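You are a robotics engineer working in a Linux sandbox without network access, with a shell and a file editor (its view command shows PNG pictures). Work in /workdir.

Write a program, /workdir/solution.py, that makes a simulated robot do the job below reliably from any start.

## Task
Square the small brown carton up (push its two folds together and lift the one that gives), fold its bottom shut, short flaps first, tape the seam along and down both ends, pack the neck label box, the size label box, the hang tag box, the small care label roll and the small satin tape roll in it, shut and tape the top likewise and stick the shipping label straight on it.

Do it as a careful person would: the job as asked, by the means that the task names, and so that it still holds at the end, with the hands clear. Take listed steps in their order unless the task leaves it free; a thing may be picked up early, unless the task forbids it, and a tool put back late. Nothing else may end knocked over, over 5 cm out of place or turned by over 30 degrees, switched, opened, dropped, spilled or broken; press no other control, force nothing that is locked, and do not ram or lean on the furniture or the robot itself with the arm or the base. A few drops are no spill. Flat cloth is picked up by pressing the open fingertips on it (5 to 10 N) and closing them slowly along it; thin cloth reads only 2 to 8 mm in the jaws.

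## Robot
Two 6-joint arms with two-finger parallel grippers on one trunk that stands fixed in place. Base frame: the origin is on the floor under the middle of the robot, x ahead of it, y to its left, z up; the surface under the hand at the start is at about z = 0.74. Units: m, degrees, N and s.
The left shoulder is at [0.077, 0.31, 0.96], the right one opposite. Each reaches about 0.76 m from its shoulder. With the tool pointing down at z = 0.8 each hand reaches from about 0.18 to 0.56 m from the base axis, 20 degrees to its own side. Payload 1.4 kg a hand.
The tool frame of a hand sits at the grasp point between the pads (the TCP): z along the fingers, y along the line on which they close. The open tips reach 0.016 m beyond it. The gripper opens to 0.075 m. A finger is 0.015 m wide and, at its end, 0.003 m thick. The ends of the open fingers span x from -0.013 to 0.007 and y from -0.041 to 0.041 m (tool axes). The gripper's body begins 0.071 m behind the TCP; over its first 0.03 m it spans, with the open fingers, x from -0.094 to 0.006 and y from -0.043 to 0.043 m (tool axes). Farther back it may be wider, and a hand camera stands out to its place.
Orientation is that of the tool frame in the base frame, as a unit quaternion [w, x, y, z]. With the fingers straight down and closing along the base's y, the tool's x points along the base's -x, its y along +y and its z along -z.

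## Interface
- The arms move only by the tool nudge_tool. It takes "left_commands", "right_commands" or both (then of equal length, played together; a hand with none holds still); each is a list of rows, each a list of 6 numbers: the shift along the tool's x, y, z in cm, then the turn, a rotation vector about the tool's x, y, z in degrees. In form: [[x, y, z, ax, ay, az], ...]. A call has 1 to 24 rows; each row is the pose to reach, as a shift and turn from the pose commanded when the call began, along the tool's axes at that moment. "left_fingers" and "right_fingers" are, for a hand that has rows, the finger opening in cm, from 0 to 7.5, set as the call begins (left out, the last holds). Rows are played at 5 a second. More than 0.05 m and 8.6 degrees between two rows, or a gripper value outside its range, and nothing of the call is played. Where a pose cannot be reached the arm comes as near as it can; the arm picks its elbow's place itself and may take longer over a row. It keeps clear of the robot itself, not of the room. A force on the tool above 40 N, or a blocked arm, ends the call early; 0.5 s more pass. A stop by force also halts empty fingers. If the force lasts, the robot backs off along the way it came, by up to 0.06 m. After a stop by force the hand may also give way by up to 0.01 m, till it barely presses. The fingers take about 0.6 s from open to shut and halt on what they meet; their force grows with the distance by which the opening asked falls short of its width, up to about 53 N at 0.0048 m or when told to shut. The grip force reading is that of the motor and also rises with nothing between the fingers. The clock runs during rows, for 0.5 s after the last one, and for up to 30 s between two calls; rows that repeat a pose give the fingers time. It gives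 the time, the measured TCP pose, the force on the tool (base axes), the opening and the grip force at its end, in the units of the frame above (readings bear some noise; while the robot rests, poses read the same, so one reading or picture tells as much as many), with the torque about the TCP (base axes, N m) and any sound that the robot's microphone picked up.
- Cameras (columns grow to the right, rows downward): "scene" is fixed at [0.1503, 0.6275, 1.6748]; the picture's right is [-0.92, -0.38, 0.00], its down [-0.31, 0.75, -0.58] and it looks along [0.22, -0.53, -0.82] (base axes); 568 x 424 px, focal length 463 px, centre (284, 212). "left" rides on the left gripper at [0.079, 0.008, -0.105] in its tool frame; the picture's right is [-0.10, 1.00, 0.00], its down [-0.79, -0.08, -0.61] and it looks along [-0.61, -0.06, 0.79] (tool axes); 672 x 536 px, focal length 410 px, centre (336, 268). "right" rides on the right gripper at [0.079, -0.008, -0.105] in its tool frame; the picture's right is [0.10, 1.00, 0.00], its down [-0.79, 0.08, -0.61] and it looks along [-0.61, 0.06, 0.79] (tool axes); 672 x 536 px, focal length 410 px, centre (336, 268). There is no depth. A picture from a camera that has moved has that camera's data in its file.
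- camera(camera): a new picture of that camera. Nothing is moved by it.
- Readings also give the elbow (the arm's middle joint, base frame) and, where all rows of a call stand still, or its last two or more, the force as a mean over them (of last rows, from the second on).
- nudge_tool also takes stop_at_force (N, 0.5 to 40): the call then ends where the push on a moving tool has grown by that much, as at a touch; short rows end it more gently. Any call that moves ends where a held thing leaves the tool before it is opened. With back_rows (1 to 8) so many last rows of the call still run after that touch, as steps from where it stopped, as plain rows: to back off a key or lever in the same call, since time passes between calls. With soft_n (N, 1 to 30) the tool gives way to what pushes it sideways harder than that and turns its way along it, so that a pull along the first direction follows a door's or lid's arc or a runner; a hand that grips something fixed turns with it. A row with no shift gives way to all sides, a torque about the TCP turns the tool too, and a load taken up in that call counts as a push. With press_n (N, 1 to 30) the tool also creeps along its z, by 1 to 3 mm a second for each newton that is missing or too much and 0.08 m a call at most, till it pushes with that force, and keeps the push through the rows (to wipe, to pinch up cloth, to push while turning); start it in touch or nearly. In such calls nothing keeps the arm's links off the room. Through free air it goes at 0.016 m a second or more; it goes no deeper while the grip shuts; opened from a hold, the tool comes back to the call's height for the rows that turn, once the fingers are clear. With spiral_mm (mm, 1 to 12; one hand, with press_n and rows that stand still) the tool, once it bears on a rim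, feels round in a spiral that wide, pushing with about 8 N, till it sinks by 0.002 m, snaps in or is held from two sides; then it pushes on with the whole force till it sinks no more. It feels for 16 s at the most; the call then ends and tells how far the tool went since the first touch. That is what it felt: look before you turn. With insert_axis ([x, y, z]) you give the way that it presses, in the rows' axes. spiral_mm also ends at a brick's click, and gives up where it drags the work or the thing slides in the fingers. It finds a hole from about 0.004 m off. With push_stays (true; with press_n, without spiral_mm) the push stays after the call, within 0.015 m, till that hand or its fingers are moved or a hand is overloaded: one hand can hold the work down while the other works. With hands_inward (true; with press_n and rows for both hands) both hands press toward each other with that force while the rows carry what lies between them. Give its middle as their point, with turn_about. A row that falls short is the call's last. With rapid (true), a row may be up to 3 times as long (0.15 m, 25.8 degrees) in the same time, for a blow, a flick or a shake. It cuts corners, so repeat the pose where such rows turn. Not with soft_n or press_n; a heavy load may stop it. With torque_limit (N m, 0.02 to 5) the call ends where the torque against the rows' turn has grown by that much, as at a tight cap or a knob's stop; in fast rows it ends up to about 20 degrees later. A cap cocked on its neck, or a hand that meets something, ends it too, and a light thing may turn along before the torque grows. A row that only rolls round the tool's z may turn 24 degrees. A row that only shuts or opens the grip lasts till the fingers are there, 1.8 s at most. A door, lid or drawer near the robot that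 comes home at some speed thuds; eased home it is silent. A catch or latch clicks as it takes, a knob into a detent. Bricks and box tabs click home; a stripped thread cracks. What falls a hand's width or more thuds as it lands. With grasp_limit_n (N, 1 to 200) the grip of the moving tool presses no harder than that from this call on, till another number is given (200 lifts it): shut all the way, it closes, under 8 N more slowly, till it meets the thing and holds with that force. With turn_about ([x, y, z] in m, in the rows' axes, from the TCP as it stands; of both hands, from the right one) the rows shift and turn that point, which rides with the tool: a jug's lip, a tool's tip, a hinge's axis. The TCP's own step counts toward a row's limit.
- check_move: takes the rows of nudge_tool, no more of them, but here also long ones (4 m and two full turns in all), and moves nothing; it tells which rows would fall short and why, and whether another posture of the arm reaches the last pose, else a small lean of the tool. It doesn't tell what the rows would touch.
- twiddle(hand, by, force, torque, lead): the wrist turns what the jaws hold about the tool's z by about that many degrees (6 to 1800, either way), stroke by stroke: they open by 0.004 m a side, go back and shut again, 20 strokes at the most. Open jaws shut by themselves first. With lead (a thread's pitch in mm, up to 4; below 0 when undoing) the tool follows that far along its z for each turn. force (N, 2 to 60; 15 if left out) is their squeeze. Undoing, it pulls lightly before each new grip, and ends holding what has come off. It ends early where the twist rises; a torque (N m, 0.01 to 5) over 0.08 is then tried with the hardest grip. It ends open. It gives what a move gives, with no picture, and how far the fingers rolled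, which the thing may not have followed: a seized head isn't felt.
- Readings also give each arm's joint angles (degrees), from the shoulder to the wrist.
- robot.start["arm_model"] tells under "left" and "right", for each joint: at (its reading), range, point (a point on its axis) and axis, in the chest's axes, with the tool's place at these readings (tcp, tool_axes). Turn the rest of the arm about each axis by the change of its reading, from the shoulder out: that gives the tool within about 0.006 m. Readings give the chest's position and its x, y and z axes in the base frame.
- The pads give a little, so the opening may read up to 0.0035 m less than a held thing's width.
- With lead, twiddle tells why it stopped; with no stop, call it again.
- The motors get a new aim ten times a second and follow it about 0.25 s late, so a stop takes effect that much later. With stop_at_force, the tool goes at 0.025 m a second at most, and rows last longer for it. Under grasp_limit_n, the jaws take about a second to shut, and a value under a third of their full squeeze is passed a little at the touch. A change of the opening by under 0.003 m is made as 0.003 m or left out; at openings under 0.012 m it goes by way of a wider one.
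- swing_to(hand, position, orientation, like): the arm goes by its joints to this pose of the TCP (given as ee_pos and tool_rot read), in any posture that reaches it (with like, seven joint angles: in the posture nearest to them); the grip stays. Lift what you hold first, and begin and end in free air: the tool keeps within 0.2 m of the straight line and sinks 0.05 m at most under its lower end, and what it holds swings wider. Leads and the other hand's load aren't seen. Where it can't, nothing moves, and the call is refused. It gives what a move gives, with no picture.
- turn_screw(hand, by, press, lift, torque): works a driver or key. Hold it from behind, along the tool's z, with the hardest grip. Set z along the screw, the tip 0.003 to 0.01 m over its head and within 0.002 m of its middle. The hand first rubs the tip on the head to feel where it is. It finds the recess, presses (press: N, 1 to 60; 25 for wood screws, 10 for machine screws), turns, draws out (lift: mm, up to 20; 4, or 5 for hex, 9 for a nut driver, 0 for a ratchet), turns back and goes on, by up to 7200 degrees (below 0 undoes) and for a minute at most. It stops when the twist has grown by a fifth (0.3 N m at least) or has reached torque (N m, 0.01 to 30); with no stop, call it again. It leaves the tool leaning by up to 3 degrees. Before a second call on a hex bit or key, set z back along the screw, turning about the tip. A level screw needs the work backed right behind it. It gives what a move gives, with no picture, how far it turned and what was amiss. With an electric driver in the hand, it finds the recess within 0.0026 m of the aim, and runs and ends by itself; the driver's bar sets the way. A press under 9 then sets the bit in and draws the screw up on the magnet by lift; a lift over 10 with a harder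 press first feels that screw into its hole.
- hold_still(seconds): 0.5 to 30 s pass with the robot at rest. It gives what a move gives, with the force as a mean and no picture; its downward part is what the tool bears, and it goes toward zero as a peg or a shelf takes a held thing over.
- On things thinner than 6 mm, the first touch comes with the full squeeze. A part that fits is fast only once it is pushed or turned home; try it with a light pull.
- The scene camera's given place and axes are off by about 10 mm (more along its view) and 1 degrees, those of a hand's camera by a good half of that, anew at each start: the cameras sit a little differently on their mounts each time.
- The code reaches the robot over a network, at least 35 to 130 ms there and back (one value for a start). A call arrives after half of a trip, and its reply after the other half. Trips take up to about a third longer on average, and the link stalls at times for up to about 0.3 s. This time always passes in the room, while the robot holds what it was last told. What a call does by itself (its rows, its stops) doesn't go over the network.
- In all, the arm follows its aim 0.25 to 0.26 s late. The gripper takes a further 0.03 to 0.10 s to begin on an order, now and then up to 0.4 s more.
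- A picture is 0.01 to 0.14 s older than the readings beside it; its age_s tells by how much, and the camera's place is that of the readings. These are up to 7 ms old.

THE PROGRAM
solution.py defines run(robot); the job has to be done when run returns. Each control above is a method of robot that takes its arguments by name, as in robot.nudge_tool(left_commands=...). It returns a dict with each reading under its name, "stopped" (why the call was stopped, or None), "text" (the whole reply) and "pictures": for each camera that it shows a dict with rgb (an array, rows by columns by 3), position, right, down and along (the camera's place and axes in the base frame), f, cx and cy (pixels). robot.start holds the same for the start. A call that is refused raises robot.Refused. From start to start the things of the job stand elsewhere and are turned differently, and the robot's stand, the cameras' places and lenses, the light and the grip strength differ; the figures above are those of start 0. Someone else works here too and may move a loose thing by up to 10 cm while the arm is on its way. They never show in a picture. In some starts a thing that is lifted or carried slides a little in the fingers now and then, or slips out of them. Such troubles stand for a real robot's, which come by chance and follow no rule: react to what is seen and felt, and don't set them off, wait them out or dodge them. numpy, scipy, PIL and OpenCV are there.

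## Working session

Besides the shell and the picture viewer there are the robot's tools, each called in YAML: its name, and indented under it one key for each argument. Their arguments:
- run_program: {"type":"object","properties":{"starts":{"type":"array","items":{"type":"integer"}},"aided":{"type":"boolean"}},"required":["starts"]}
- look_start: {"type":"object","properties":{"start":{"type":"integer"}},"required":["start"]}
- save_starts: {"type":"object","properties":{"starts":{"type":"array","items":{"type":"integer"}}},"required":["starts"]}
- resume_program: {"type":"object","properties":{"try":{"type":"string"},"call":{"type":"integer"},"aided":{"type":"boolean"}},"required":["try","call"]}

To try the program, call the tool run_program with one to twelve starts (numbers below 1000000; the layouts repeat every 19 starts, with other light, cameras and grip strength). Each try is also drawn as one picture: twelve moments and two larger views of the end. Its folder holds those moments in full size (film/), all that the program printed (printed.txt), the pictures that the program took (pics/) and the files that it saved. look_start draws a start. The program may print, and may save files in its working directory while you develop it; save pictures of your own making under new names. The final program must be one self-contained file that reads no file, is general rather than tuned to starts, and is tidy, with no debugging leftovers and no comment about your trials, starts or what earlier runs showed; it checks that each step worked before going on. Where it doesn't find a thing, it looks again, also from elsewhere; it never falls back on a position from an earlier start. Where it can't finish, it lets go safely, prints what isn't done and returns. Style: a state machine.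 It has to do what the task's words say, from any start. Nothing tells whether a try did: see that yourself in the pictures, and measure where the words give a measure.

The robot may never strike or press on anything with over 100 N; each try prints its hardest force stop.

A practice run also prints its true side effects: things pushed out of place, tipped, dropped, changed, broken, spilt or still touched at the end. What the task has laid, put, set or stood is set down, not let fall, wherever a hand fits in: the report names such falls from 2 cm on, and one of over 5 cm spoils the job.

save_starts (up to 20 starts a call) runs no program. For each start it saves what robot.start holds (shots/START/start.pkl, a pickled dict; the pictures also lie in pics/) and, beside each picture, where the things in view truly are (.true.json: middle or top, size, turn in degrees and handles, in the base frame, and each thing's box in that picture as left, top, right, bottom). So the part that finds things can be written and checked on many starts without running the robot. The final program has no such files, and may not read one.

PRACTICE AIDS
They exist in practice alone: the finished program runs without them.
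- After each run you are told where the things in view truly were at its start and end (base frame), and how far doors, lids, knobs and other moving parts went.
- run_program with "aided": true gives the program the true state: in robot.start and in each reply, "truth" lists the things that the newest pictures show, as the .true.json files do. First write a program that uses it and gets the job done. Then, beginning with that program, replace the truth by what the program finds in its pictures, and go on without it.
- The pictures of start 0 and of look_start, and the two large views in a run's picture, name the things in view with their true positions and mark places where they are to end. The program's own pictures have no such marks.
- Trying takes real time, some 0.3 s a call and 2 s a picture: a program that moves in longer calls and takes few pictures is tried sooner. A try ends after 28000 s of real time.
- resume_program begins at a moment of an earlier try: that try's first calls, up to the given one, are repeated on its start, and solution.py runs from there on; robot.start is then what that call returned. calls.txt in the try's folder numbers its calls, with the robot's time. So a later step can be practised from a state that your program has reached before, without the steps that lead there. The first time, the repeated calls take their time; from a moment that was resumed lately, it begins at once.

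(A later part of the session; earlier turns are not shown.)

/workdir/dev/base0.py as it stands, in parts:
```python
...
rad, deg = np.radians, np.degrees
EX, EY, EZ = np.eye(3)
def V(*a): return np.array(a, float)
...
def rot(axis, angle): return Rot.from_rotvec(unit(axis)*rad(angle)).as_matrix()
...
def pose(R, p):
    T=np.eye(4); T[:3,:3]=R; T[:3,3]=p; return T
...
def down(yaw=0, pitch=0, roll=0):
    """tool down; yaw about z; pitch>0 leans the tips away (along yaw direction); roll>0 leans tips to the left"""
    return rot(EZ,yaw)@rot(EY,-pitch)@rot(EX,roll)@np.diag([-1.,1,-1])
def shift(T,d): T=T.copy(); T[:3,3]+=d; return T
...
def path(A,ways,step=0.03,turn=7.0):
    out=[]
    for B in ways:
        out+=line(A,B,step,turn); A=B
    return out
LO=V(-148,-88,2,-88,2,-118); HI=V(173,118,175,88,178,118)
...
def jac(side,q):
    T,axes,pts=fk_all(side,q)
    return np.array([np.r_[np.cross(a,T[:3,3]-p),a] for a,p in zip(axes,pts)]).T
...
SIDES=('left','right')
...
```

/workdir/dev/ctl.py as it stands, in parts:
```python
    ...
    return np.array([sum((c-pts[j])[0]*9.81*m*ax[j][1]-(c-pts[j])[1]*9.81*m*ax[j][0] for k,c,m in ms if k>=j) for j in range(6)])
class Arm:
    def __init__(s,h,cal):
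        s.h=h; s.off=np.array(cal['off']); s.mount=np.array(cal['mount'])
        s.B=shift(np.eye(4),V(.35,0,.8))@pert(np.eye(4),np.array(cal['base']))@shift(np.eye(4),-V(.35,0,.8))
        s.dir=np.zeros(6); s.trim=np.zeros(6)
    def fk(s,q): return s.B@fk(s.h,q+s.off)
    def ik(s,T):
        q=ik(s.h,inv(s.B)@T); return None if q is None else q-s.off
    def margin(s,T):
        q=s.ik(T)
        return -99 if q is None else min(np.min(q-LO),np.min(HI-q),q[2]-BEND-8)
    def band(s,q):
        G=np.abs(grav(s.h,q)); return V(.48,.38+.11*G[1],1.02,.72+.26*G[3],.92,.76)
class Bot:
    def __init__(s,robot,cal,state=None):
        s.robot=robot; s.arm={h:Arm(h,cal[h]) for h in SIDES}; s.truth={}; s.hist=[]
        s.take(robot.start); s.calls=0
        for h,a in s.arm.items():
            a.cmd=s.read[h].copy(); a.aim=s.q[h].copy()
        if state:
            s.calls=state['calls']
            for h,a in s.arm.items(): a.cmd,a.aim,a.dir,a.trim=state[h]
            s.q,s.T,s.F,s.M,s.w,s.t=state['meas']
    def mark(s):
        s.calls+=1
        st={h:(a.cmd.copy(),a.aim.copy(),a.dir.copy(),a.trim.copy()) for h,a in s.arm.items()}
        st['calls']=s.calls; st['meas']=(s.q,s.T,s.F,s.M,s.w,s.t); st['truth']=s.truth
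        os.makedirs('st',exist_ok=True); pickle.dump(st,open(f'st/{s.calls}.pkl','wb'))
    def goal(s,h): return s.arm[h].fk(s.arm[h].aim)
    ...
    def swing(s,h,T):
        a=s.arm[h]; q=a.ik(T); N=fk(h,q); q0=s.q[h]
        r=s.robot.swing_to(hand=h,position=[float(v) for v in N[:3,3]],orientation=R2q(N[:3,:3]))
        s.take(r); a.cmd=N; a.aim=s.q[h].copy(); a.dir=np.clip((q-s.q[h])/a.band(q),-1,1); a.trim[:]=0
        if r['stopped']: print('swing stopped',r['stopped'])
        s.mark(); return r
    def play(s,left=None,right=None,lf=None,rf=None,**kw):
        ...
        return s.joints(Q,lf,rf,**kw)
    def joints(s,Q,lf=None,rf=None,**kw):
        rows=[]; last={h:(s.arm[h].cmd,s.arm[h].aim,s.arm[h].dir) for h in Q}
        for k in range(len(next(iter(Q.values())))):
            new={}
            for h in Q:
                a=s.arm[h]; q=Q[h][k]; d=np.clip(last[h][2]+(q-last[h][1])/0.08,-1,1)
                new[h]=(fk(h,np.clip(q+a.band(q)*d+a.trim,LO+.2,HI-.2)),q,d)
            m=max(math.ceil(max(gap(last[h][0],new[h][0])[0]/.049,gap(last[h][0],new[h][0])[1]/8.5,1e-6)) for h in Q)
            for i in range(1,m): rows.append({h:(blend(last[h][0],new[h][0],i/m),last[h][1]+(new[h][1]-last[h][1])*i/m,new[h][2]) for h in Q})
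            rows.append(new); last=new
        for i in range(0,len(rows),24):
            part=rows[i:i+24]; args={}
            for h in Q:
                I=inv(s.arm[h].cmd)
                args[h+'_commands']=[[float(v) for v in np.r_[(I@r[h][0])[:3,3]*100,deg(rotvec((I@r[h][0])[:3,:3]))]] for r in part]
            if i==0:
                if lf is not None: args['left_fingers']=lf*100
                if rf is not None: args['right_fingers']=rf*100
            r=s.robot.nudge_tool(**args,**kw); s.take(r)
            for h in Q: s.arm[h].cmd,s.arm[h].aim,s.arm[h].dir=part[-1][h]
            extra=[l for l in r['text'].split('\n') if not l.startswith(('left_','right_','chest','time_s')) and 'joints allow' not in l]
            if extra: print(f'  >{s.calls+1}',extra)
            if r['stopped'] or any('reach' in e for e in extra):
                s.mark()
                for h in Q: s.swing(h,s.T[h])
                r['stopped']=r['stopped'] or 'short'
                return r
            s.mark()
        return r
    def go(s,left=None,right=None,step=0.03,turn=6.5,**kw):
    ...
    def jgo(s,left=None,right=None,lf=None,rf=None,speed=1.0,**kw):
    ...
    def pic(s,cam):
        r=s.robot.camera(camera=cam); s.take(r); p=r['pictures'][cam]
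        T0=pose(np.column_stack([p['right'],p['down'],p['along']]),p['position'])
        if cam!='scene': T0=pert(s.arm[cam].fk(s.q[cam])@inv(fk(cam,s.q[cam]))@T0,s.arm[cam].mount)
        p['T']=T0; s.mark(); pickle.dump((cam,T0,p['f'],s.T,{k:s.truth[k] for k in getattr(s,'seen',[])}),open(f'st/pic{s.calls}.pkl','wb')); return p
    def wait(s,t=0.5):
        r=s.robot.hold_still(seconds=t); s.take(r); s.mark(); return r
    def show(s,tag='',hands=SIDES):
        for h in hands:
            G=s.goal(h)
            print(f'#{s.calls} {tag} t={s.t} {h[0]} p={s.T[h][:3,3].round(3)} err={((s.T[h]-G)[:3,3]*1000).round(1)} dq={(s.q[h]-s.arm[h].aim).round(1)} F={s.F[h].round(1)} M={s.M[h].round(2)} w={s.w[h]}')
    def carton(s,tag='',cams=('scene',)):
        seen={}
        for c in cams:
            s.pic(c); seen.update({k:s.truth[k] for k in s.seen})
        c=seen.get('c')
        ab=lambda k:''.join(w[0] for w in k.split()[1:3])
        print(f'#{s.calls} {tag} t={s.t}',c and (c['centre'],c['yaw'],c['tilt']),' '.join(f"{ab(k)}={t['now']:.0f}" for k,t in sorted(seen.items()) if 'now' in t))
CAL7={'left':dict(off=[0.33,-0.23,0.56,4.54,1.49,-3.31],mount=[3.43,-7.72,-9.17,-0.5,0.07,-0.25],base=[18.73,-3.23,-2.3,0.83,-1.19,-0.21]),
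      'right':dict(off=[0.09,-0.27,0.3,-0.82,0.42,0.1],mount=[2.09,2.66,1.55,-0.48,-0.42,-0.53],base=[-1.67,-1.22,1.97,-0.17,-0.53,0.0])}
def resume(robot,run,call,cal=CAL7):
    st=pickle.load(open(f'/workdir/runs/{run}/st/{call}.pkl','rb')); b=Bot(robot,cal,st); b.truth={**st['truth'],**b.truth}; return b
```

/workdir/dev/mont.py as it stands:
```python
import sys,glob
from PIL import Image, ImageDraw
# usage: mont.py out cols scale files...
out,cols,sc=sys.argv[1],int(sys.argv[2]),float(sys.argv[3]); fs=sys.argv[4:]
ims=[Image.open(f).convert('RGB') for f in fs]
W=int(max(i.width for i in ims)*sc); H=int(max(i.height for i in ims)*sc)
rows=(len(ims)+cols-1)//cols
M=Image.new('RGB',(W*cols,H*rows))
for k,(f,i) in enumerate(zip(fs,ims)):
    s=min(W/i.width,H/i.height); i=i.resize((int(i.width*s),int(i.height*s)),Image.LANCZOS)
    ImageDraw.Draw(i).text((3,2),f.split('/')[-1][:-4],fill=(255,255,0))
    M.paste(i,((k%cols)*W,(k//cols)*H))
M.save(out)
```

```bash
cd /workdir; head -14 runs/006_start7/printed.txt; python3 dev/mont.py tmp/a.png 2 1.0 runs/006_start7/pics/00[1-9]_{left,right}.png 2>/dev/null || (ls runs/006_start7/pics/; python3 dev/mont.py tmp/a.png 2 1.0 $(ls runs/006_start7/pics/*{left,right}.png | grep -v 000_))
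```

```text
#3  t=4.0 l p=[0.325 0.133 0.82 ] err=[-3.3  2.   0.1] dq=[ 0.1 -0.1 -0.   0.9  0.4 -0.3] F=[0.5 1.  3.1] M=[ 0.13 -0.02 -0.06] w=0.0
#3  t=4.0 r p=[ 0.344 -0.29   0.819] err=[-5.6 -1.8 -1. ] dq=[-0.2 -0.2  0.7  0.3  0.6  0.8] F=[0.2 1.6 3. ] M=[-0.14  0.11 -0.02] w=0.0
#4  t=5.4 l p=[0.323 0.127 0.766] err=[-5.5  1.5  0.9] dq=[ 0.2 -0.5  0.5  0.8  0.2  0.3] F=[1.7 0.7 3.7] M=[ 0.04  0.05 -0.12] w=0.0
#4  t=5.4 r p=[ 0.342 -0.283  0.764] err=[-7.6  0.5 -1.3] dq=[0.  0.3 0.4 0.9 0.  0.1] F=[-0.1 -1.3  2.5] M=[-0.05  0.1   0.07] w=0.0
#7 z0.02 t=6.8 l p=[0.325 0.124 0.761] err=[-2.7 -1.3  0.6] dq=[ 0.5 -0.4  0.4  0.   0.2  0.4] F=[0.3 1.9 4.6] M=[ 0.1   0.   -0.06] w=0.0
#7 z0.02 t=6.8 r p=[ 0.346 -0.283  0.76 ] err=[-4.   0.9 -0.4] dq=[0.1 0.1 0.3 0.5 0.  0.2] F=[ 0.  -0.9  2.7] M=[-0.13  0.03  0.06] w=0.0
#8 z0.016 t=7.8 l p=[0.326 0.123 0.758] err=[-2.  -2.8  1.7] dq=[ 0.5 -0.5  0.3 -0.1 -0.2  0.4] F=[0.3 0.8 5.1] M=[ 0.17  0.   -0.04] w=0.0
#8 z0.016 t=7.8 r p=[ 0.345 -0.283  0.758] err=[-4.3  0.9  2.2] dq=[ 0.1 -0.4  0.2  0.9  0.   0.2] F=[-0.1 -1.8  7. ] M=[-0.01 -0.03  0.02] w=0.0
#9 z0.012 t=8.9 l p=[0.327 0.123 0.757] err=[-1.2 -3.1  5.2] dq=[ 0.4 -1.1  0.2  0.4 -0.2  0.4] F=[-2.9  3.  10.9] M=[ 0.21 -0.01 -0.04] w=0.0
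#9 z0.012 t=8.9 r p=[ 0.346 -0.283  0.758] err=[-3.9  0.8  6.1] dq=[ 0.1 -1.   0.1  1.6  0.   0.2] F=[-0.7 -2.2  9.5] M=[-0.06  0.    0.04] w=0.0
#10  t=10.3 l p=[0.328 0.123 0.76 ] err=[-0.  -2.8  2.6] dq=[ 0.4 -0.6  0.1 -0.1 -0.1  0.4] F=[-0.9  1.2 -3.9] M=[-0.06 -0.05 -0.08] w=0.0
#10  t=10.3 r p=[ 0.348 -0.282  0.76 ] err=[-1.8  1.2  1.7] dq=[ 0.2 -0.2 -0.1  0.8  0.   0.2] F=[-1.4 -1.3 -3.1] M=[-0.11  0.    0.12] w=0.0
#11  t=12.1 l p=[0.328 0.117 0.758] err=[-1.5  9.4  1.2] dq=[-0.6 -0.6  0.2  1.6  1.6 -0.4] F=[-5.3  6.4  5.5] M=[-0.06 -0.08 -0.1 ] w=0.0
#11  t=12.1 r p=[ 0.348 -0.268  0.759] err=[-0.4 -4.3  0.7] dq=[-0.5 -0.3  0.1  0.1  0.7 -0.2] F=[ 6.4 -4.3 -0.6] M=[-0.03  0.06  0.07] w=0.0
```

View /workdir/tmp/a.png

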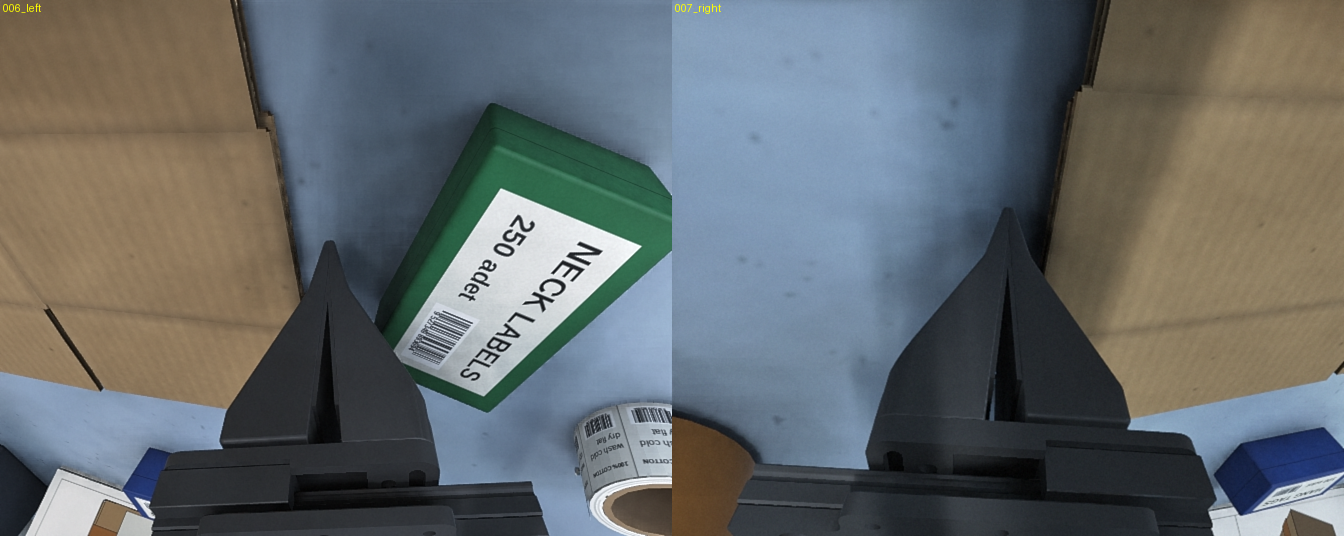

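```bash
cd /workdir; python3 - <<'EOF'
import re
s=open('dev/ctl.py').read()
s=s.replace("s.dir=np.zeros(6); s.trim=np.zeros(6)\n","s.dir=np.zeros(6); s.trim=np.zeros(6); s.push=np.zeros(6); s.load=None\n")
s=s.replace("    def band(s,q):","""    def give(s,q,push):
        w=push.copy()
        if s.load is not None:
            m,c=s.load; f=V(0,0,9.81*m); w+=np.r_[f,np.cross(fk(s.h,q+s.off)[:3,:3]@c,f)]
        return deg(jac(s.h,q+s.off).T@w/KP)
    def band(s,q):""")
s=s.replace("class Arm:","KP=V(80,80,80,10,10,10)\nclass Arm:")
s=s.replace("def joints(s,Q,lf=None,rf=None,**kw):\n","def joints(s,Q,lf=None,rf=None,lp=None,rp=None,**kw):\n        P0={h:s.arm[h].push.copy() for h in Q}\n        for h,p in (('left',lp),('right',rp)):\n            if p is not None: s.arm[h].push=np.r_[p,0,0,0][:6]\n        N=len(next(iter(Q.values())))\n")
s=s.replace("q+a.band(q)*d+a.trim,LO","q+a.band(q)*d+a.trim+a.give(q,P0[h]+(a.push-P0[h])*(k+1)/N),LO")
s=s.replace("a.dir.copy(),a.trim.copy())","a.dir.copy(),a.trim.copy(),a.push.copy(),a.load)").replace("a.cmd,a.aim,a.dir,a.trim=state[h]","a.cmd,a.aim,a.dir,a.trim,a.push,a.load=state[h]")
s=s.replace("a.trim[:]=0\n","a.trim[:]=0; a.push[:]=0\n")
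open('dev/ctl.py','w').write(s)
EOF
cat > solution.py <<'EOF'
import sys; sys.path.insert(0,'/workdir/dev')
from ctl import *
def tip(R,p): return pose(R,p-R[:,2]*.016+R[:,0]*.003)
def run(robot):
    b=Bot(robot,CAL7)
    c=b.truth['c']; C=pose(rot(EZ,c['yaw']),c['centre'][:2]+[0.74]); yaw=c['yaw']+90; A=C[:3,0]
    P=lambda a,bb,z: (C@V(a,bb,z,1))[:3]
    for h in SIDES: b.swing(h,shift(b.T[h],V(0,0,.005)))
    RL=down(yaw,0,-8); RR=down(yaw,0,35)
    b.jgo(left=tip(RL,P(-.125,0,.06)),right=tip(RR,P(.285,0,.06)),lf=0,rf=0)
    b.go(left=tip(RL,P(-.125,0,.002)),right=tip(RR,P(.275,0,.003)),step=.012,lp=V(0,0,-2))
    b.go(left=tip(RL,P(-.115,0,.002)),right=tip(RR,P(.256,0,.003)),step=.004,lp=A*3+V(0,0,-3),rp=-A*3); b.show()
    arc=lambda t,r:P(.11+r*math.cos(rad(t))+.003*math.sin(rad(t)),0,.001+r*math.sin(rad(t)))
    t0=1
    for th in (10,25,50,90,125):
        b.play(right=[tip(RR,arc(t,.146-min(t,40)*.0003)) for t in np.arange(th,t0,-3.)[::-1]],rp=-A*(3 if th<30 else 1)); b.show(f'th{th}'); t0=th
        b.carton()
    b.play(right=[tip(RR,arc(t,.134)) for t in np.arange(125,59,-3.)],rp=A*0); b.show()
    b.carton()
    b.go(right=tip(RR,P(.29,0,.15)));  b.carton(); b.wait(3); b.carton()
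EOF
```

```text
(no output)
```

run_program:
  starts: [7]
  aided: true

```text
start 7: the program ran to its end; ended at 30 s after 21 calls; force stops 0; side effects: none; picture: runs/007_start7/film.png
truly, at the start (base frame, m): small brown carton middle [0.335, -0.004, 0.742], turned -87.0 degrees; neck label box middle [0.322, 0.181, 0.757], turned -19.0 degrees; small brown carton inside top [0.29, -0.006, 0.818], turned -87.0 degrees; size label box middle [0.365, 0.431, 0.755], turned -167.0 degrees; hang tag box middle [0.584, 0.002, 0.758], turned -90.0 degrees; small care label roll middle [0.416, 0.265, 0.756], turned -94.0 degrees; small satin tape roll middle [0.654, 0.303, 0.756], turned -13.0 degrees; shipping label middle [0.667, -0.318, 0.815], turned -88.0 degrees; small brown carton front bottom flap middle [0.246, -0.008, 0.742], turned to 0.0 degrees (shut 90.0, open 0.0); small brown carton left bottom flap middle [0.248, 0.027, 0.748], turned to 0.0 degrees (shut 90.0, open 0.0); small brown carton left wall middle [0.333, 0.032, 0.748], turned to 2.0 degrees (shut 90.0, open 0.0); small brown carton back bottom flap middle [0.254, -0.158, 0.751], turned to 0.0 degrees (shut 90.0, open 0.0); small brown carton back wall middle [0.343, -0.153, 0.751], turned to 178.0 degrees (shut 90.0, open 0.0); small brown carton left top flap middle [0.418, 0.036, 0.748], turned to 0.0 degrees (shut 90.0, open 0.0); small brown carton front top flap middle [0.423, 0.001, 0.742], turned to 0.0 degrees (shut 90.0, open 0.0); small brown carton back top flap middle [0.431, -0.148, 0.751], turned to 0.0 degrees (shut 90.0, open 0.0)
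truly, at the end (base frame, m): small brown carton middle [0.309, 0.036, 0.742], turned -80.0 degrees; neck label box middle [0.294, 0.248, 0.757], turned 11.0 degrees; small brown carton inside top [0.266, 0.029, 0.819], turned -80.0 degrees; size label box middle [0.365, 0.431, 0.755], turned -167.0 degrees; hang tag box middle [0.584, 0.002, 0.758], turned -90.0 degrees; small care label roll middle [0.417, 0.272, 0.756], turned -100.0 degrees; small satin tape roll middle [0.654, 0.303, 0.756], turned -13.0 degrees; shipping label middle [0.667, -0.318, 0.815], turned -88.0 degrees; small brown carton left wall middle [0.303, 0.071, 0.748], turned to 2.0 degrees (shut 90.0, open 0.0); small brown carton left bottom flap middle [0.22, 0.056, 0.748], turned to 0.1 degrees (shut 90.0, open 0.0); small brown carton left top flap middle [0.387, 0.085, 0.748], turned to 0.1 degrees (shut 90.0, open 0.0); small brown carton front bottom flap middle [0.222, 0.021, 0.742], turned to -0.1 degrees (shut 90.0, open 0.0); small brown carton front top flap middle [0.397, 0.051, 0.742], turned to 0.0 degrees (shut 90.0, open 0.0); red tape gun middle [0.435, -0.449, 0.769], turned 11.0 degrees; small brown carton right wall middle [0.341, -0.146, 0.744], turned to 2.0 degrees (shut 90.0, open 0.0); small brown carton right bottom flap middle [0.257, -0.161, 0.745], turned to 0.2 degrees (shut 90.0, open 0.0)
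truly, parts that move: small brown carton front bottom flap turns from 90 (shut) to 0 (open) degrees: 0 at the start, -0.1 to 0 on the way, -0.1 at the end; small brown carton left bottom flap turns from 90 (shut) to 0 (open) degrees: 0 at the start, 0 to 0.1 on the way, 0.1 at the end; small brown carton left wall turns from 90 (shut) to 0 (open) degrees: 2 at the start, 2 to 2 on the way, 2 at the end; small brown carton back bottom flap turns from 90 (shut) to 0 (open) degrees: 0 at the start, 0 to 0.2 on the way, 0.2 at the end; small brown carton back wall turns from 90 (shut) to 0 (open) degrees: 178 at the start, 178 to 178 on the way, 178 at the end; small brown carton left top flap turns from 90 (shut) to 0 (open) degrees: 0 at the start, 0 to 0.1 on the way, 0.1 at the end; small brown carton front top flap turns from 90 (shut) to 0 (open) degrees: 0 at the start, 0 to 0 on the way, 0 at the end; small brown carton back top flap turns from 90 (shut) to 0 (open) degrees: 0 at the start, 0 to 0 on the way, 0 at the end
0.5] F=[ 5.9 -4.2 -3.2] M=[-0.05  0.06  0.06] w=0.0
#6 th10 t=8.6 l p=[0.321 0.119 0.758] err=[-5.3  6.2  0.3] dq=[-0.2 -0.1  0.2  1.7  0.7 -0.1] F=[-4.7  8.   6.4] M=[-0.02 -0.03 -0.06] w=0.0
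#6 th10 t=8.6 r p=[ 0.341 -0.259  0.776] err=[-5.   4.9 -2.5] dq=[ 0.1  0.5  0.9 -0.6 -1.4  0. ] F=[ 2.6 -4.6 -4.5] M=[ 0.   -0.2   0.03] w=0.0
#7  t=8.6 ([0.336, 0.008, 0.747], -87.0, 3) bb=0 bt=0 bw=178 fb=0 ft=0 lb=0 lt=0 lw=2
#8 th25 t=10.3 l p=[0.32  0.119 0.758] err=[-5.7  6.4  0.4] dq=[-0.2 -0.1  0.2  1.8  0.7 -0.1] F=[-5.1  7.4  7. ] M=[-0.01  0.   -0.11] w=0.0
#8 th25 t=10.3 r p=[ 0.344 -0.255  0.809] err=[-0.5 -4.9 -4. ] dq=[-0.7  0.   0.7 -1.1  0.5 -0.6] F=[ 2.2 -8.6 -2.9] M=[ 0.1  -0.17  0.03] w=0.0
#9  t=10.3 ([0.337, 0.009, 0.757], -87.0, 8) bb=0 bt=0 bw=178 fb=0 ft=-0 lb=0 lt=0 lw=2
#10 th50 t=12.7 l p=[0.32  0.12  0.758] err=[-5.7  7.1  0.3] dq=[-0.2 -0.1  0.2  1.9  0.9 -0.1] F=[-4.8  8.   7.7] M=[ 0.   -0.02 -0.03] w=0.0
#10 th50 t=12.7 r p=[ 0.357 -0.244  0.849] err=[ 13.7 -32.3  -8. ] dq=[-2.5 -0.4 -0.8 -1.5  6.8 -2.8] F=[  0.2 -13.7  -1.5] M=[ 0.09 -0.14  0.12] w=0.0
#11  t=12.7 ([0.341, 0.012, 0.768], -84.0, 14) bb=0 bt=0 bw=178 fb=0 ft=-0 lb=0 lt=0 lw=2
#12 th90 t=16.2 l p=[0.314 0.156 0.758] err=[-12.   43.3   0.5] dq=[-1.2  0.1 -0.2  7.9  9.1 -0.8] F=[-0.7 12.4  8.9] M=[-0.03 -0.05  0.17] w=0.0
#12 th90 t=16.2 r p=[ 0.365 -0.192  0.874] err=[ 26.3 -65.4 -14.5] dq=[-3.9 -1.2 -1.2  1.1 17.4 -4.6] F=[  2.2 -19.8   4.7] M=[-0.31 -0.01  0.1 ] w=0.0
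#13  t=16.2 ([0.338, 0.054, 0.775], -82.0, 18) bb=0 bt=0 bw=178 fb=0 ft=-0 lb=0 lt=0 lw=2
#14 th125 t=19.3 l p=[0.274 0.204 0.76 ] err=[-51.6  91.2   1.7] dq=[-2.1  1.8  2.  16.4 15.9 -2.4] F=[-2.4 20.9  5.9] M=[-0.06 -0.04  0.38] w=0.0
#14 th125 t=19.3 r p=[ 0.383 -0.134  0.844] err=[ 48.7 -85.1 -19.7] dq=[-6.5 -1.  -0.9  2.4 20.2 -6.5] F=[  3.  -28.    6.5] M=[0.03 0.11 0.22] w=0.0
#15  t=19.3 ([0.315, 0.108, 0.767], -71.0, 13) bb=0 bt=0 bw=178 fb=0 ft=-0 lb=0 lt=0 lw=2
#16  t=24.4 l p=[0.279 0.156 0.759] err=[-46.7  43.6   1.6] dq=[-0.6  1.1  0.9 12.6  4.5 -1.3] F=[-3.1 10.1 10.7] M=[ 0.44 -0.01 -0.1 ] w=0.0
#16  t=24.4 r p=[ 0.342 -0.198  0.866] err=[ 0.8 -9.8 -6. ] dq=[-0.4 -0.3  0.6 -0.7  3.1 -0.1] F=[ 1.5 -1.9  2.1] M=[-0.19 -0.08 -0.06] w=0.0
#17  t=24.4 ([0.305, 0.053, 0.774], -79.0, 17) bb=0 bt=0 bw=178 fb=0 ft=-0 lb=0 lt=0 lw=2
#19  t=25.8 ([0.309, 0.036, 0.742], -80.0, 0) bb=0 bw=178 fb=-0 ft=0 lb=0 lt=0 lw=2
#21  t=29.5 ([0.309, 0.036, 0.742], -80.0, 0) bb=0 bw=178 fb=-0 ft=0 lb=0 lt=0 lw=2
```

```bash
cd /workdir; python3 - <<'EOF'
s=open('dev/ctl.py').read()
s=s.replace("        seen={}\n        for c in cams:","        seen={} if cams else {k:s.truth[k] for k in s.seen}\n        for c in cams:")
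s=s.replace("def resume(","def tip(R,p): return pose(R,p-R[:,2]*.016+R[:,0]*.003)\ndef resume(")
s=s.replace("{t['now']:.0f}","{t['now']:.1f}")
open('dev/ctl.py','w').write(s)
EOF
cat > solution.py <<'EOF'
import sys; sys.path.insert(0,'/workdir/dev')
from ctl import *
def run(robot):
    b=Bot(robot,CAL7)
    c=b.truth['c']; C=pose(rot(EZ,c['yaw']),c['centre'][:2]+[0.74]); yaw=c['yaw']+90; A=C[:3,0]
    P=lambda a,bb,z: (C@V(a,bb,z,1))[:3]
    for h in SIDES: b.swing(h,shift(b.T[h],V(0,0,.005)))
    RL=down(yaw,0,-13); RR=down(yaw,0,13)
    b.jgo(left=tip(RL,P(-.125,0,.06)),right=tip(RR,P(.285,0,.06)),lf=0,rf=0)
    b.go(left=tip(RL,P(-.125,0,.001)),right=tip(RR,P(.275,0,.003)),step=.012)
    b.go(left=tip(RL,P(-.114,0,.001)),right=tip(RR,P(.264,0,.003)),step=.004,lp=A*3+V(0,0,-1),rp=-A*3); b.show()
    b.carton()
    for f in (6,10,14,18,22):
        b.play(left=[b.goal('left')]*4,right=[b.goal('right')]*4,lp=A*f+V(0,0,-1),rp=-A*f); b.show(f'f{f}')
        b.carton(cams=())
        if b.truth['c left wall']['now']>3: break
    b.pic('left'); b.pic('right')
    arc=lambda t,r:P(.11+r*math.cos(rad(t))+.004,0,-.002+r*math.sin(rad(t)))
    for th in (5,9,14):
        b.go(right=tip(RR,arc(th,.15)),step=.003); b.show(f'th{th}')
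        b.carton(cams=())
    b.pic('left'); b.pic('right');b.carton()
EOF
```

```text
(no output)
```

run_program:
  starts: [7]
  aided: true

```text
start 7: the program ran to its end; ended at 19 s after 19 calls; force stops 0; side effects: ship carton is still touched; ship carton right is still touched; ship carton left is still touched; picture: runs/008_start7/film.png
truly, at the start (base frame, m): small brown carton middle [0.335, -0.004, 0.742], turned -87.0 degrees; neck label box middle [0.322, 0.181, 0.757], turned -19.0 degrees; small brown carton inside top [0.29, -0.006, 0.818], turned -87.0 degrees; size label box middle [0.365, 0.431, 0.755], turned -167.0 degrees; hang tag box middle [0.584, 0.002, 0.758], turned -90.0 degrees; small care label roll middle [0.416, 0.265, 0.756], turned -94.0 degrees; small satin tape roll middle [0.654, 0.303, 0.756], turned -13.0 degrees; shipping label middle [0.667, -0.318, 0.815], turned -88.0 degrees; small brown carton front bottom flap middle [0.246, -0.008, 0.742], turned to 0.0 degrees (shut 90.0, open 0.0); small brown carton left bottom flap middle [0.248, 0.027, 0.748], turned to 0.0 degrees (shut 90.0, open 0.0); small brown carton left wall middle [0.333, 0.032, 0.748], turned to 2.0 degrees (shut 90.0, open 0.0); small brown carton back bottom flap middle [0.254, -0.158, 0.751], turned to 0.0 degrees (shut 90.0, open 0.0); small brown carton back wall middle [0.343, -0.153, 0.751], turned to 178.0 degrees (shut 90.0, open 0.0); small brown carton left top flap middle [0.418, 0.036, 0.748], turned to 0.0 degrees (shut 90.0, open 0.0); small brown carton front top flap middle [0.423, 0.001, 0.742], turned to 0.0 degrees (shut 90.0, open 0.0); small brown carton back top flap middle [0.431, -0.148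, 0.751], turned to 0.0 degrees (shut 90.0, open 0.0)
truly, at the end (base frame, m): small brown carton middle [0.336, -0.001, 0.751], turned -86.0 degrees; neck label box middle [0.322, 0.181, 0.757], turned -19.0 degrees; small brown carton inside top [0.291, 0.003, 0.828], turned -86.0 degrees; size label box middle [0.365, 0.431, 0.755], turned -167.0 degrees; hang tag box middle [0.584, 0.002, 0.758], turned -90.0 degrees; small care label roll middle [0.416, 0.265, 0.756], turned -94.0 degrees; small satin tape roll middle [0.654, 0.303, 0.756], turned -13.0 degrees; shipping label middle [0.667, -0.318, 0.815], turned -88.0 degrees; small brown carton left wall middle [0.334, 0.035, 0.755], turned to 2.0 degrees (shut 90.0, open 0.0); small brown carton right wall middle [0.349, -0.185, 0.77], turned to 2.0 degrees (shut 90.0, open 0.0); small brown carton right bottom flap middle [0.264, -0.19, 0.77], turned to -0.0 degrees (shut 90.0, open 0.0); small brown carton left top flap middle [0.419, 0.04, 0.755], turned to 0.0 degrees (shut 90.0, open 0.0); small brown carton left bottom flap middle [0.249, 0.029, 0.755], turned to 0.0 degrees (shut 90.0, open 0.0); small brown carton back wall middle [0.346, -0.149, 0.774], turned to 178.0 degrees (shut 90.0, open 0.0); small brown carton back bottom flap middle [0.258, -0.155, 0.773], turned to 0.0 degrees (shut 90.0, open 0.0); small brown carton front top flap middle [0.425, 0.005, 0.752], turned to 0.0 degrees (shut 90.0, open 0.0)
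truly, parts that move: small brown carton front bottom flap turns from 90 (shut) to 0 (open) degrees: 0 at the start, 0 to 0 on the way, 0 at the end; small brown carton left bottom flap turns from 90 (shut) to 0 (open) degrees: 0 at the start, 0 to 0 on the way, 0 at the end; small brown carton left wall turns from 90 (shut) to 0 (open) degrees: 2 at the start, 2 to 2 on the way, 2 at the end; small brown carton back bottom flap turns from 90 (shut) to 0 (open) degrees: 0 at the start, 0 to 0 on the way, 0 at the end; small brown carton back wall turns from 90 (shut) to 0 (open) degrees: 178 at the start, 178 to 178 on the way, 178 at the end; small brown carton left top flap turns from 90 (shut) to 0 (open) degrees: 0 at the start, 0 to 0 on the way, 0 at the end; small brown carton front top flap turns from 90 (shut) to 0 (open) degrees: 0 at the start, 0 to 0 on the way, 0 at the end; small brown carton back top flap turns from 90 (shut) to 0 (open) degrees: 0 at the start, 0 to 0 on the way, 0 at the end
 lb=0.0 lt=0.0 lw=2.0
#9 f14 t=11.0 l p=[0.327 0.109 0.759] err=[ 1.6 -4.6  2.3] dq=[ 0.6 -0.1 -0.6  0.2 -0.   0.5] F=[-3.8 15.2  3.6] M=[ 0.12 -0.09 -0.13] w=0.0
#9 f14 t=11.0 r p=[ 0.339 -0.264  0.76 ] err=[-7.2  7.5  1.6] dq=[ 0.4 -0.3  0.8  0.6 -1.9  0.2] F=[  2.8 -13.7  -3.5] M=[-0.05  0.01  0.12] w=0.0
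#9  t=11.0 ([0.335, -0.001, 0.742], -87.0, 0) bb=0.0 bt=0.0 bw=178.0 fb=0.0 ft=0.0 lb=0.0 lt=0.0 lw=2.0
#10 f18 t=12.4 l p=[0.328 0.108 0.759] err=[ 2.2 -5.3  2.4] dq=[ 0.6 -0.1 -0.6  0.  -0.1  0.6] F=[-4.9 17.7  5.1] M=[ 0.19 -0.13 -0.03] w=0.0
#10 f18 t=12.4 r p=[ 0.339 -0.263  0.76 ] err=[-7.2  8.4  1.7] dq=[ 0.5 -0.3  0.8  0.6 -2.   0.3] F=[  4.5 -18.6  -2.2] M=[-0.02  0.07  0.15] w=0.0
#10  t=12.4 ([0.335, -0.001, 0.742], -87.0, 0) bb=0.0 bt=0.0 bw=178.0 fb=0.0 ft=0.0 lb=0.0 lt=0.0 lw=2.0
#11 f22 t=13.9 l p=[0.329 0.107 0.76 ] err=[ 3.5 -6.7  3.1] dq=[ 0.7 -0.2 -0.7 -0.2 -0.1  0.7] F=[-7.4 23.3  5.3] M=[ 0.25 -0.15 -0.13] w=0.0
#11 f22 t=13.9 r p=[ 0.339 -0.262  0.76 ] err=[-7.3  9.4  1.8] dq=[ 0.6 -0.3  0.8  0.6 -2.2  0.3] F=[  7.2 -21.7  -2.9] M=[-0.02  0.06  0.08] w=0.0
#11  t=13.9 ([0.335, -0.001, 0.742], -87.0, 0) bb=0.0 bt=0.0 bw=178.0 fb=0.0 ft=0.0 lb=0.0 lt=0.0 lw=2.0
#14 th5 t=15.3 l p=[0.329 0.107 0.759] err=[ 2.9 -6.3  2.6] dq=[ 0.7 -0.1 -0.7 -0.1 -0.1  0.7] F=[-7.5 24.   4.4] M=[ 0.23 -0.17 -0.14] w=0.0
#14 th5 t=15.3 r p=[ 0.342 -0.261  0.766] err=[-4.1  9.4 -0.9] dq=[ 0.6  0.7 -0.2  0.6 -2.1  0.2] F=[  0.7 -21.9  -5.4] M=[-0.21 -0.16  0.2 ] w=0.0
#14  t=15.3 ([0.336, -0.001, 0.743], -86.0, 1) bb=0.0 bw=178.0 ft=0.0 lb=0.0 lt=0.0 lw=2.0 rb=-0.0 rw=2.0
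#15 th9 t=16.7 l p=[0.329 0.107 0.759] err=[ 2.9 -6.3  2.6] dq=[ 0.7 -0.1 -0.7 -0.1 -0.1  0.7] F=[-7.2 23.2  5.3] M=[ 0.24 -0.17 -0.12] w=0.0
#15 th9 t=16.7 r p=[ 0.344 -0.261  0.779] err=[-2.2  8.3  1.6] dq=[ 0.4  0.5 -0.6  1.1 -2.1  0.2] F=[  0.8 -21.7  -4.1] M=[-0.23 -0.18  0.18] w=0.0
#15  t=16.7 ([0.336, -0.001, 0.747], -86.0, 3) bb=0.0 bw=178.0 ft=0.0 lb=0.0 lt=0.0 lw=2.0 rb=-0.0 rw=2.0
#16 th14 t=18.3 l p=[0.329 0.107 0.76 ] err=[ 3.5 -6.7  2.9] dq=[ 0.7 -0.1 -0.8 -0.1 -0.1  0.7] F=[-6.2 23.   4.6] M=[ 0.2  -0.16 -0.09] w=0.0
#16 th14 t=18.3 r p=[ 0.344 -0.26   0.793] err=[-1.9  6.9  2.9] dq=[ 0.2  0.1 -0.5  1.2 -2.1  0.1] F=[  1.3 -22.   -3.7] M=[-0.17 -0.15  0.2 ] w=0.0
#16  t=18.3 ([0.336, -0.001, 0.751], -86.0, 5) bb=0.0 bw=178.0 ft=0.0 lb=0.0 lt=0.0 lw=2.0 rb=-0.0 rw=2.0
#19  t=18.3 ([0.336, -0.001, 0.751], -86.0, 5) bb=0.0 bw=178.0 ft=0.0 lb=0.0 lt=0.0 lw=2.0 rb=-0.0 rw=2.0
```

```bash
cd /workdir; python3 - <<'EOF'
import cv2,glob,numpy as np
fs=sorted(glob.glob('runs/008_start7/pics/*_left.png'))[1:]+sorted(glob.glob('runs/008_start7/pics/*_right.png'))[1:]
print(fs)
ims=[cv2.resize(cv2.imread(f)[60:360,230:430],None,fx=2.1,fy=2.1,interpolation=cv2.INTER_CUBIC) for f in fs]
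cv2.imwrite('tmp/a.png',np.hstack(ims))
EOF
```

```text
['runs/008_start7/pics/014_left.png', 'runs/008_start7/pics/020_left.png', 'runs/008_start7/pics/015_right.png', 'runs/008_start7/pics/021_right.png']
```

View /workdir/tmp/a.png

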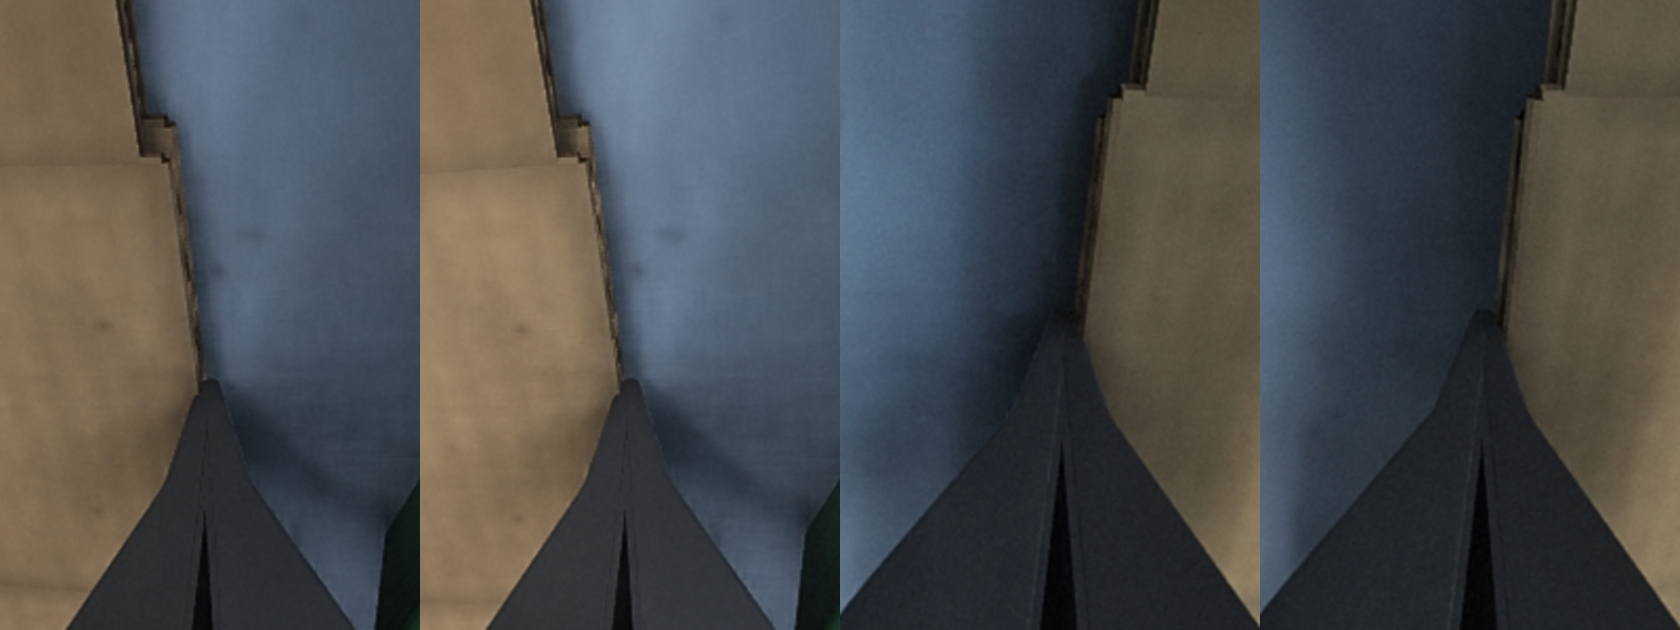

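```bash
cd /workdir; cat > solution.py <<'EOF'
import sys; sys.path.insert(0,'/workdir/dev')
from ctl import *
def run(robot):
    b=Bot(robot,CAL7)
    for h in SIDES: b.swing(h,shift(b.T[h],V(0,0,.005)))
    for ll,lr,zl,zr,f in ((13,5,.001,.001,25),(5,0,.000,.001,25),(13,-8,.001,.001,25),(0,7,0.0,.001,25),(13,20,.001,.0065,25),(8,4,.001,.001,33)):
        c=b.truth['c']; C=pose(rot(EZ,c['yaw']),c['centre'][:2]+[0.74]); yaw=c['yaw']+90; A=C[:3,0]
        P=lambda a,bb,z: (C@V(a,bb,z,1))[:3]
        RL=down(yaw,0,-ll); RR=down(yaw,0,lr)
        b.jgo(left=tip(RL,P(-.125,0,.04)),right=tip(RR,P(.28,0,.04)),lf=0,rf=0)
        b.go(left=tip(RL,P(-.125,0,zl)),right=tip(RR,P(.275,0,zr)),step=.012)
        b.go(left=tip(RL,P(-.116,0,zl)),right=tip(RR,P(.267,0,zr)),step=.004,lp=A*3,rp=-A*3)
        b.play(left=[b.goal('left')]*8,right=[b.goal('right')]*8,lp=A*f+V(0,0,-1),rp=-A*f)
        print('==',ll,lr,zl,zr,f,b.T['left'][2,3].round(4),b.T['right'][2,3].round(4))
        b.carton(cams=())
        if b.truth['c left wall']['now']<4:
            b.go(right=tip(RR,P(.266,0,zr+.015)),step=.003); b.carton(cams=())
        if b.truth['c left wall']['now']>4: b.show(); break
        b.go(right=tip(RR,P(.266,0,zr+.002)),step=.005)
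        b.play(left=[b.goal('left')]*4,right=[b.goal('right')]*4,lp=A*0,rp=-A*0)
        b.go(left=tip(RL,P(-.125,0,.01)),right=tip(RR,P(.28,0,.01)))
    b.carton()
EOF
```

```text
(no output)
```

run_program:
  starts: [7]
  aided: true

```text
start 7: the program ran to its end; ended at 33 s after 24 calls; force stops 0; side effects: ship carton is still touched; ship carton back is still touched; ship carton left is still touched; picture: runs/009_start7/film.png
truly, at the start (base frame, m): small brown carton middle [0.335, -0.004, 0.742], turned -87.0 degrees; neck label box middle [0.322, 0.181, 0.757], turned -19.0 degrees; small brown carton inside top [0.29, -0.006, 0.818], turned -87.0 degrees; size label box middle [0.365, 0.431, 0.755], turned -167.0 degrees; hang tag box middle [0.584, 0.002, 0.758], turned -90.0 degrees; small care label roll middle [0.416, 0.265, 0.756], turned -94.0 degrees; small satin tape roll middle [0.654, 0.303, 0.756], turned -13.0 degrees; shipping label middle [0.667, -0.318, 0.815], turned -88.0 degrees; small brown carton front bottom flap middle [0.246, -0.008, 0.742], turned to 0.0 degrees (shut 90.0, open 0.0); small brown carton left bottom flap middle [0.248, 0.027, 0.748], turned to 0.0 degrees (shut 90.0, open 0.0); small brown carton left wall middle [0.333, 0.032, 0.748], turned to 2.0 degrees (shut 90.0, open 0.0); small brown carton back bottom flap middle [0.254, -0.158, 0.751], turned to 0.0 degrees (shut 90.0, open 0.0); small brown carton back wall middle [0.343, -0.153, 0.751], turned to 178.0 degrees (shut 90.0, open 0.0); small brown carton left top flap middle [0.418, 0.036, 0.748], turned to 0.0 degrees (shut 90.0, open 0.0); small brown carton front top flap middle [0.423, 0.001, 0.742], turned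 to 0.0 degrees (shut 90.0, open 0.0); small brown carton back top flap middle [0.431, -0.148, 0.751], turned to 0.0 degrees (shut 90.0, open 0.0)
truly, at the end (base frame, m): small brown carton middle [0.335, -0.016, 0.742], turned -87.0 degrees; neck label box middle [0.321, 0.183, 0.757], turned -18.0 degrees; small brown carton inside top [0.29, -0.019, 0.818], turned -87.0 degrees; size label box middle [0.365, 0.431, 0.755], turned -167.0 degrees; hang tag box middle [0.584, 0.002, 0.758], turned -90.0 degrees; small care label roll middle [0.416, 0.265, 0.756], turned -94.0 degrees; small satin tape roll middle [0.654, 0.303, 0.756], turned -13.0 degrees; shipping label middle [0.667, -0.318, 0.815], turned -88.0 degrees; small brown carton left wall middle [0.333, 0.02, 0.755], turned to 7.0 degrees (shut 90.0, open 0.0); small brown carton right bottom flap middle [0.261, -0.205, 0.751], turned to -0.0 degrees (shut 90.0, open 0.0); small brown carton back wall middle [0.344, -0.165, 0.764], turned to 173.0 degrees (shut 90.0, open 0.0); small brown carton left top flap middle [0.417, 0.025, 0.755], turned to 0.0 degrees (shut 90.0, open 0.0); small brown carton left bottom flap middle [0.248, 0.015, 0.755], turned to 0.0 degrees (shut 90.0, open 0.0); small brown carton back bottom flap middle [0.255, -0.17, 0.764], turned to 0.0 degrees (shut 90.0, open 0.0); small brown carton front top flap middle [0.423, -0.011, 0.742], turned to 0.1 degrees (shut 90.0, open 0.0); small brown carton front bottom flap middle [0.246, -0.021, 0.742], turned to 0.0 degrees (shut 90.0, open 0.0)
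truly, parts that move: small brown carton front bottom flap turns from 90 (shut) to 0 (open) degrees: 0 at the start, 0 to 0 on the way, 0 at the end; small brown carton left bottom flap turns from 90 (shut) to 0 (open) degrees: 0 at the start, 0 to 0 on the way, 0 at the end; small brown carton left wall turns from 90 (shut) to 0 (open) degrees: 2 at the start, 2 to 7 on the way, 7 at the end; small brown carton back bottom flap turns from 90 (shut) to 0 (open) degrees: 0 at the start, 0 to 0 on the way, 0 at the end; small brown carton back wall turns from 90 (shut) to 0 (open) degrees: 178 at the start, 173 to 178 on the way, 173 at the end; small brown carton left top flap turns from 90 (shut) to 0 (open) degrees: 0 at the start, 0 to 0 on the way, 0 at the end; small brown carton front top flap turns from 90 (shut) to 0 (open) degrees: 0 at the start, 0 to 0.1 on the way, 0.1 at the end; small brown carton back top flap turns from 90 (shut) to 0 (open) degrees: 0 at the start, 0 to 0 on the way, 0 at the end
== 13 5 0.001 0.001 25 0.7626 0.759
#6  t=8.8 ([0.334, -0.012, 0.742], -87.0, 0) bb=0.0 bt=0.0 bw=178.0 fb=0.0 ft=0.0 lb=0.0 lt=0.0 lw=2.0
#7  t=10.6 ([0.335, -0.011, 0.745], -86.0, 2) bb=0.0 bt=0.0 bw=178.0 fb=0.0 ft=0.0 lb=0.0 lt=0.0 lw=2.0
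== 5 0 0.0 0.001 25 0.7608 0.7585
#14  t=20.0 ([0.336, -0.018, 0.742], -87.0, 0) bb=0.0 bt=0.0 bw=178.0 fb=0.0 ft=0.0 lb=0.0 lt=0.0 lw=2.0
#15  t=21.8 ([0.335, -0.016, 0.745], -87.0, 2) bb=0.0 bt=0.0 bw=178.0 fb=0.0 ft=0.1 lb=0.0 lt=0.0 lw=2.0
== 13 -8 0.001 0.001 25 0.7601 0.7581
#22  t=31.3 ([0.334, -0.016, 0.742], -87.0, 0) bb=0.0 bt=0.0 bw=178.0 fb=0.0 ft=0.1 lb=0.0 lt=0.0 lw=2.0
#23  t=33.1 ([0.335, -0.016, 0.742], -87.0, 0) bb=0.0 bt=0.0 bw=173.1 fb=0.0 ft=0.1 lb=0.0 lt=0.0 lw=6.9
#23  t=33.1 l p=[0.329 0.091 0.76 ] err=[  4.3 -11.9   3.5] dq=[ 1.  -0.4 -0.3 -1.5 -0.7  1.5] F=[-7.2 24.3  4. ] M=[ 0.24 -0.11 -0.04] w=0.0
#23  t=33.1 r p=[ 0.343 -0.274  0.772] err=[-1.8  6.  -0.3] dq=[ 0.7  0.2 -0.2  0.5 -0.7  0.8] F=[  2.2 -22.6  -3.6] M=[-0.32 -0.08  0.08] w=0.0
#24  t=33.1 ([0.335, -0.016, 0.742], -87.0, 0) bb=0.0 bt=0.0 bw=173.0 fb=0.0 ft=0.1 lb=0.0 lt=0.0 lw=7.0
```

```bash
cd /workdir; cat > solution.py <<'EOF'
import sys; sys.path.insert(0,'/workdir/dev')
from ctl import *
def run(robot):
    b=resume(robot,'009_start7',24)
    c=b.truth['c']; C=pose(rot(EZ,c['yaw']),c['centre'][:2]+[0.74]); yaw=c['yaw']+90; A=C[:3,0]
    P=lambda a,bb,z: (C@V(a,bb,z,1))[:3]
    RL=down(yaw,0,-13)
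    def arc(t):
        lean=np.interp(t,[7,30,70,130],[-8,0,12,30]); low=np.interp(t,[7,30,70],[.005,.008,.016])
        return tip(down(yaw,0,lean),P(.11+.15*math.cos(rad(t))+np.interp(t,[7,30,70,130],[.005,.005,.004,.012]),0,.0035+.15*math.sin(rad(t))-low))
    t0=7
    for th,f in ((12,8),(25,3),(50,1.5),(90,1)):
        ts=np.arange(th,t0,-(1. if th<15 else 3.))[::-1]
        b.play(right=[arc(t) for t in ts],left=[tip(RL,P(-.114,0,.001))],rp=-A*f,lp=A*f+V(0,0,-1)); b.show(f'th{th}'); t0=th
        b.carton(cams=())
    b.carton()
    b.play(right=[arc(t) for t in np.arange(90,59,-3.)],rp=A*0); b.show()
    b.carton(cams=())
    b.play(right=[arc(t) for t in np.arange(60,30,-3.)],rp=A*0); b.show()
    b.carton(cams=()); b.wait(3); b.carton()
EOF
```

```text
(no output)
```

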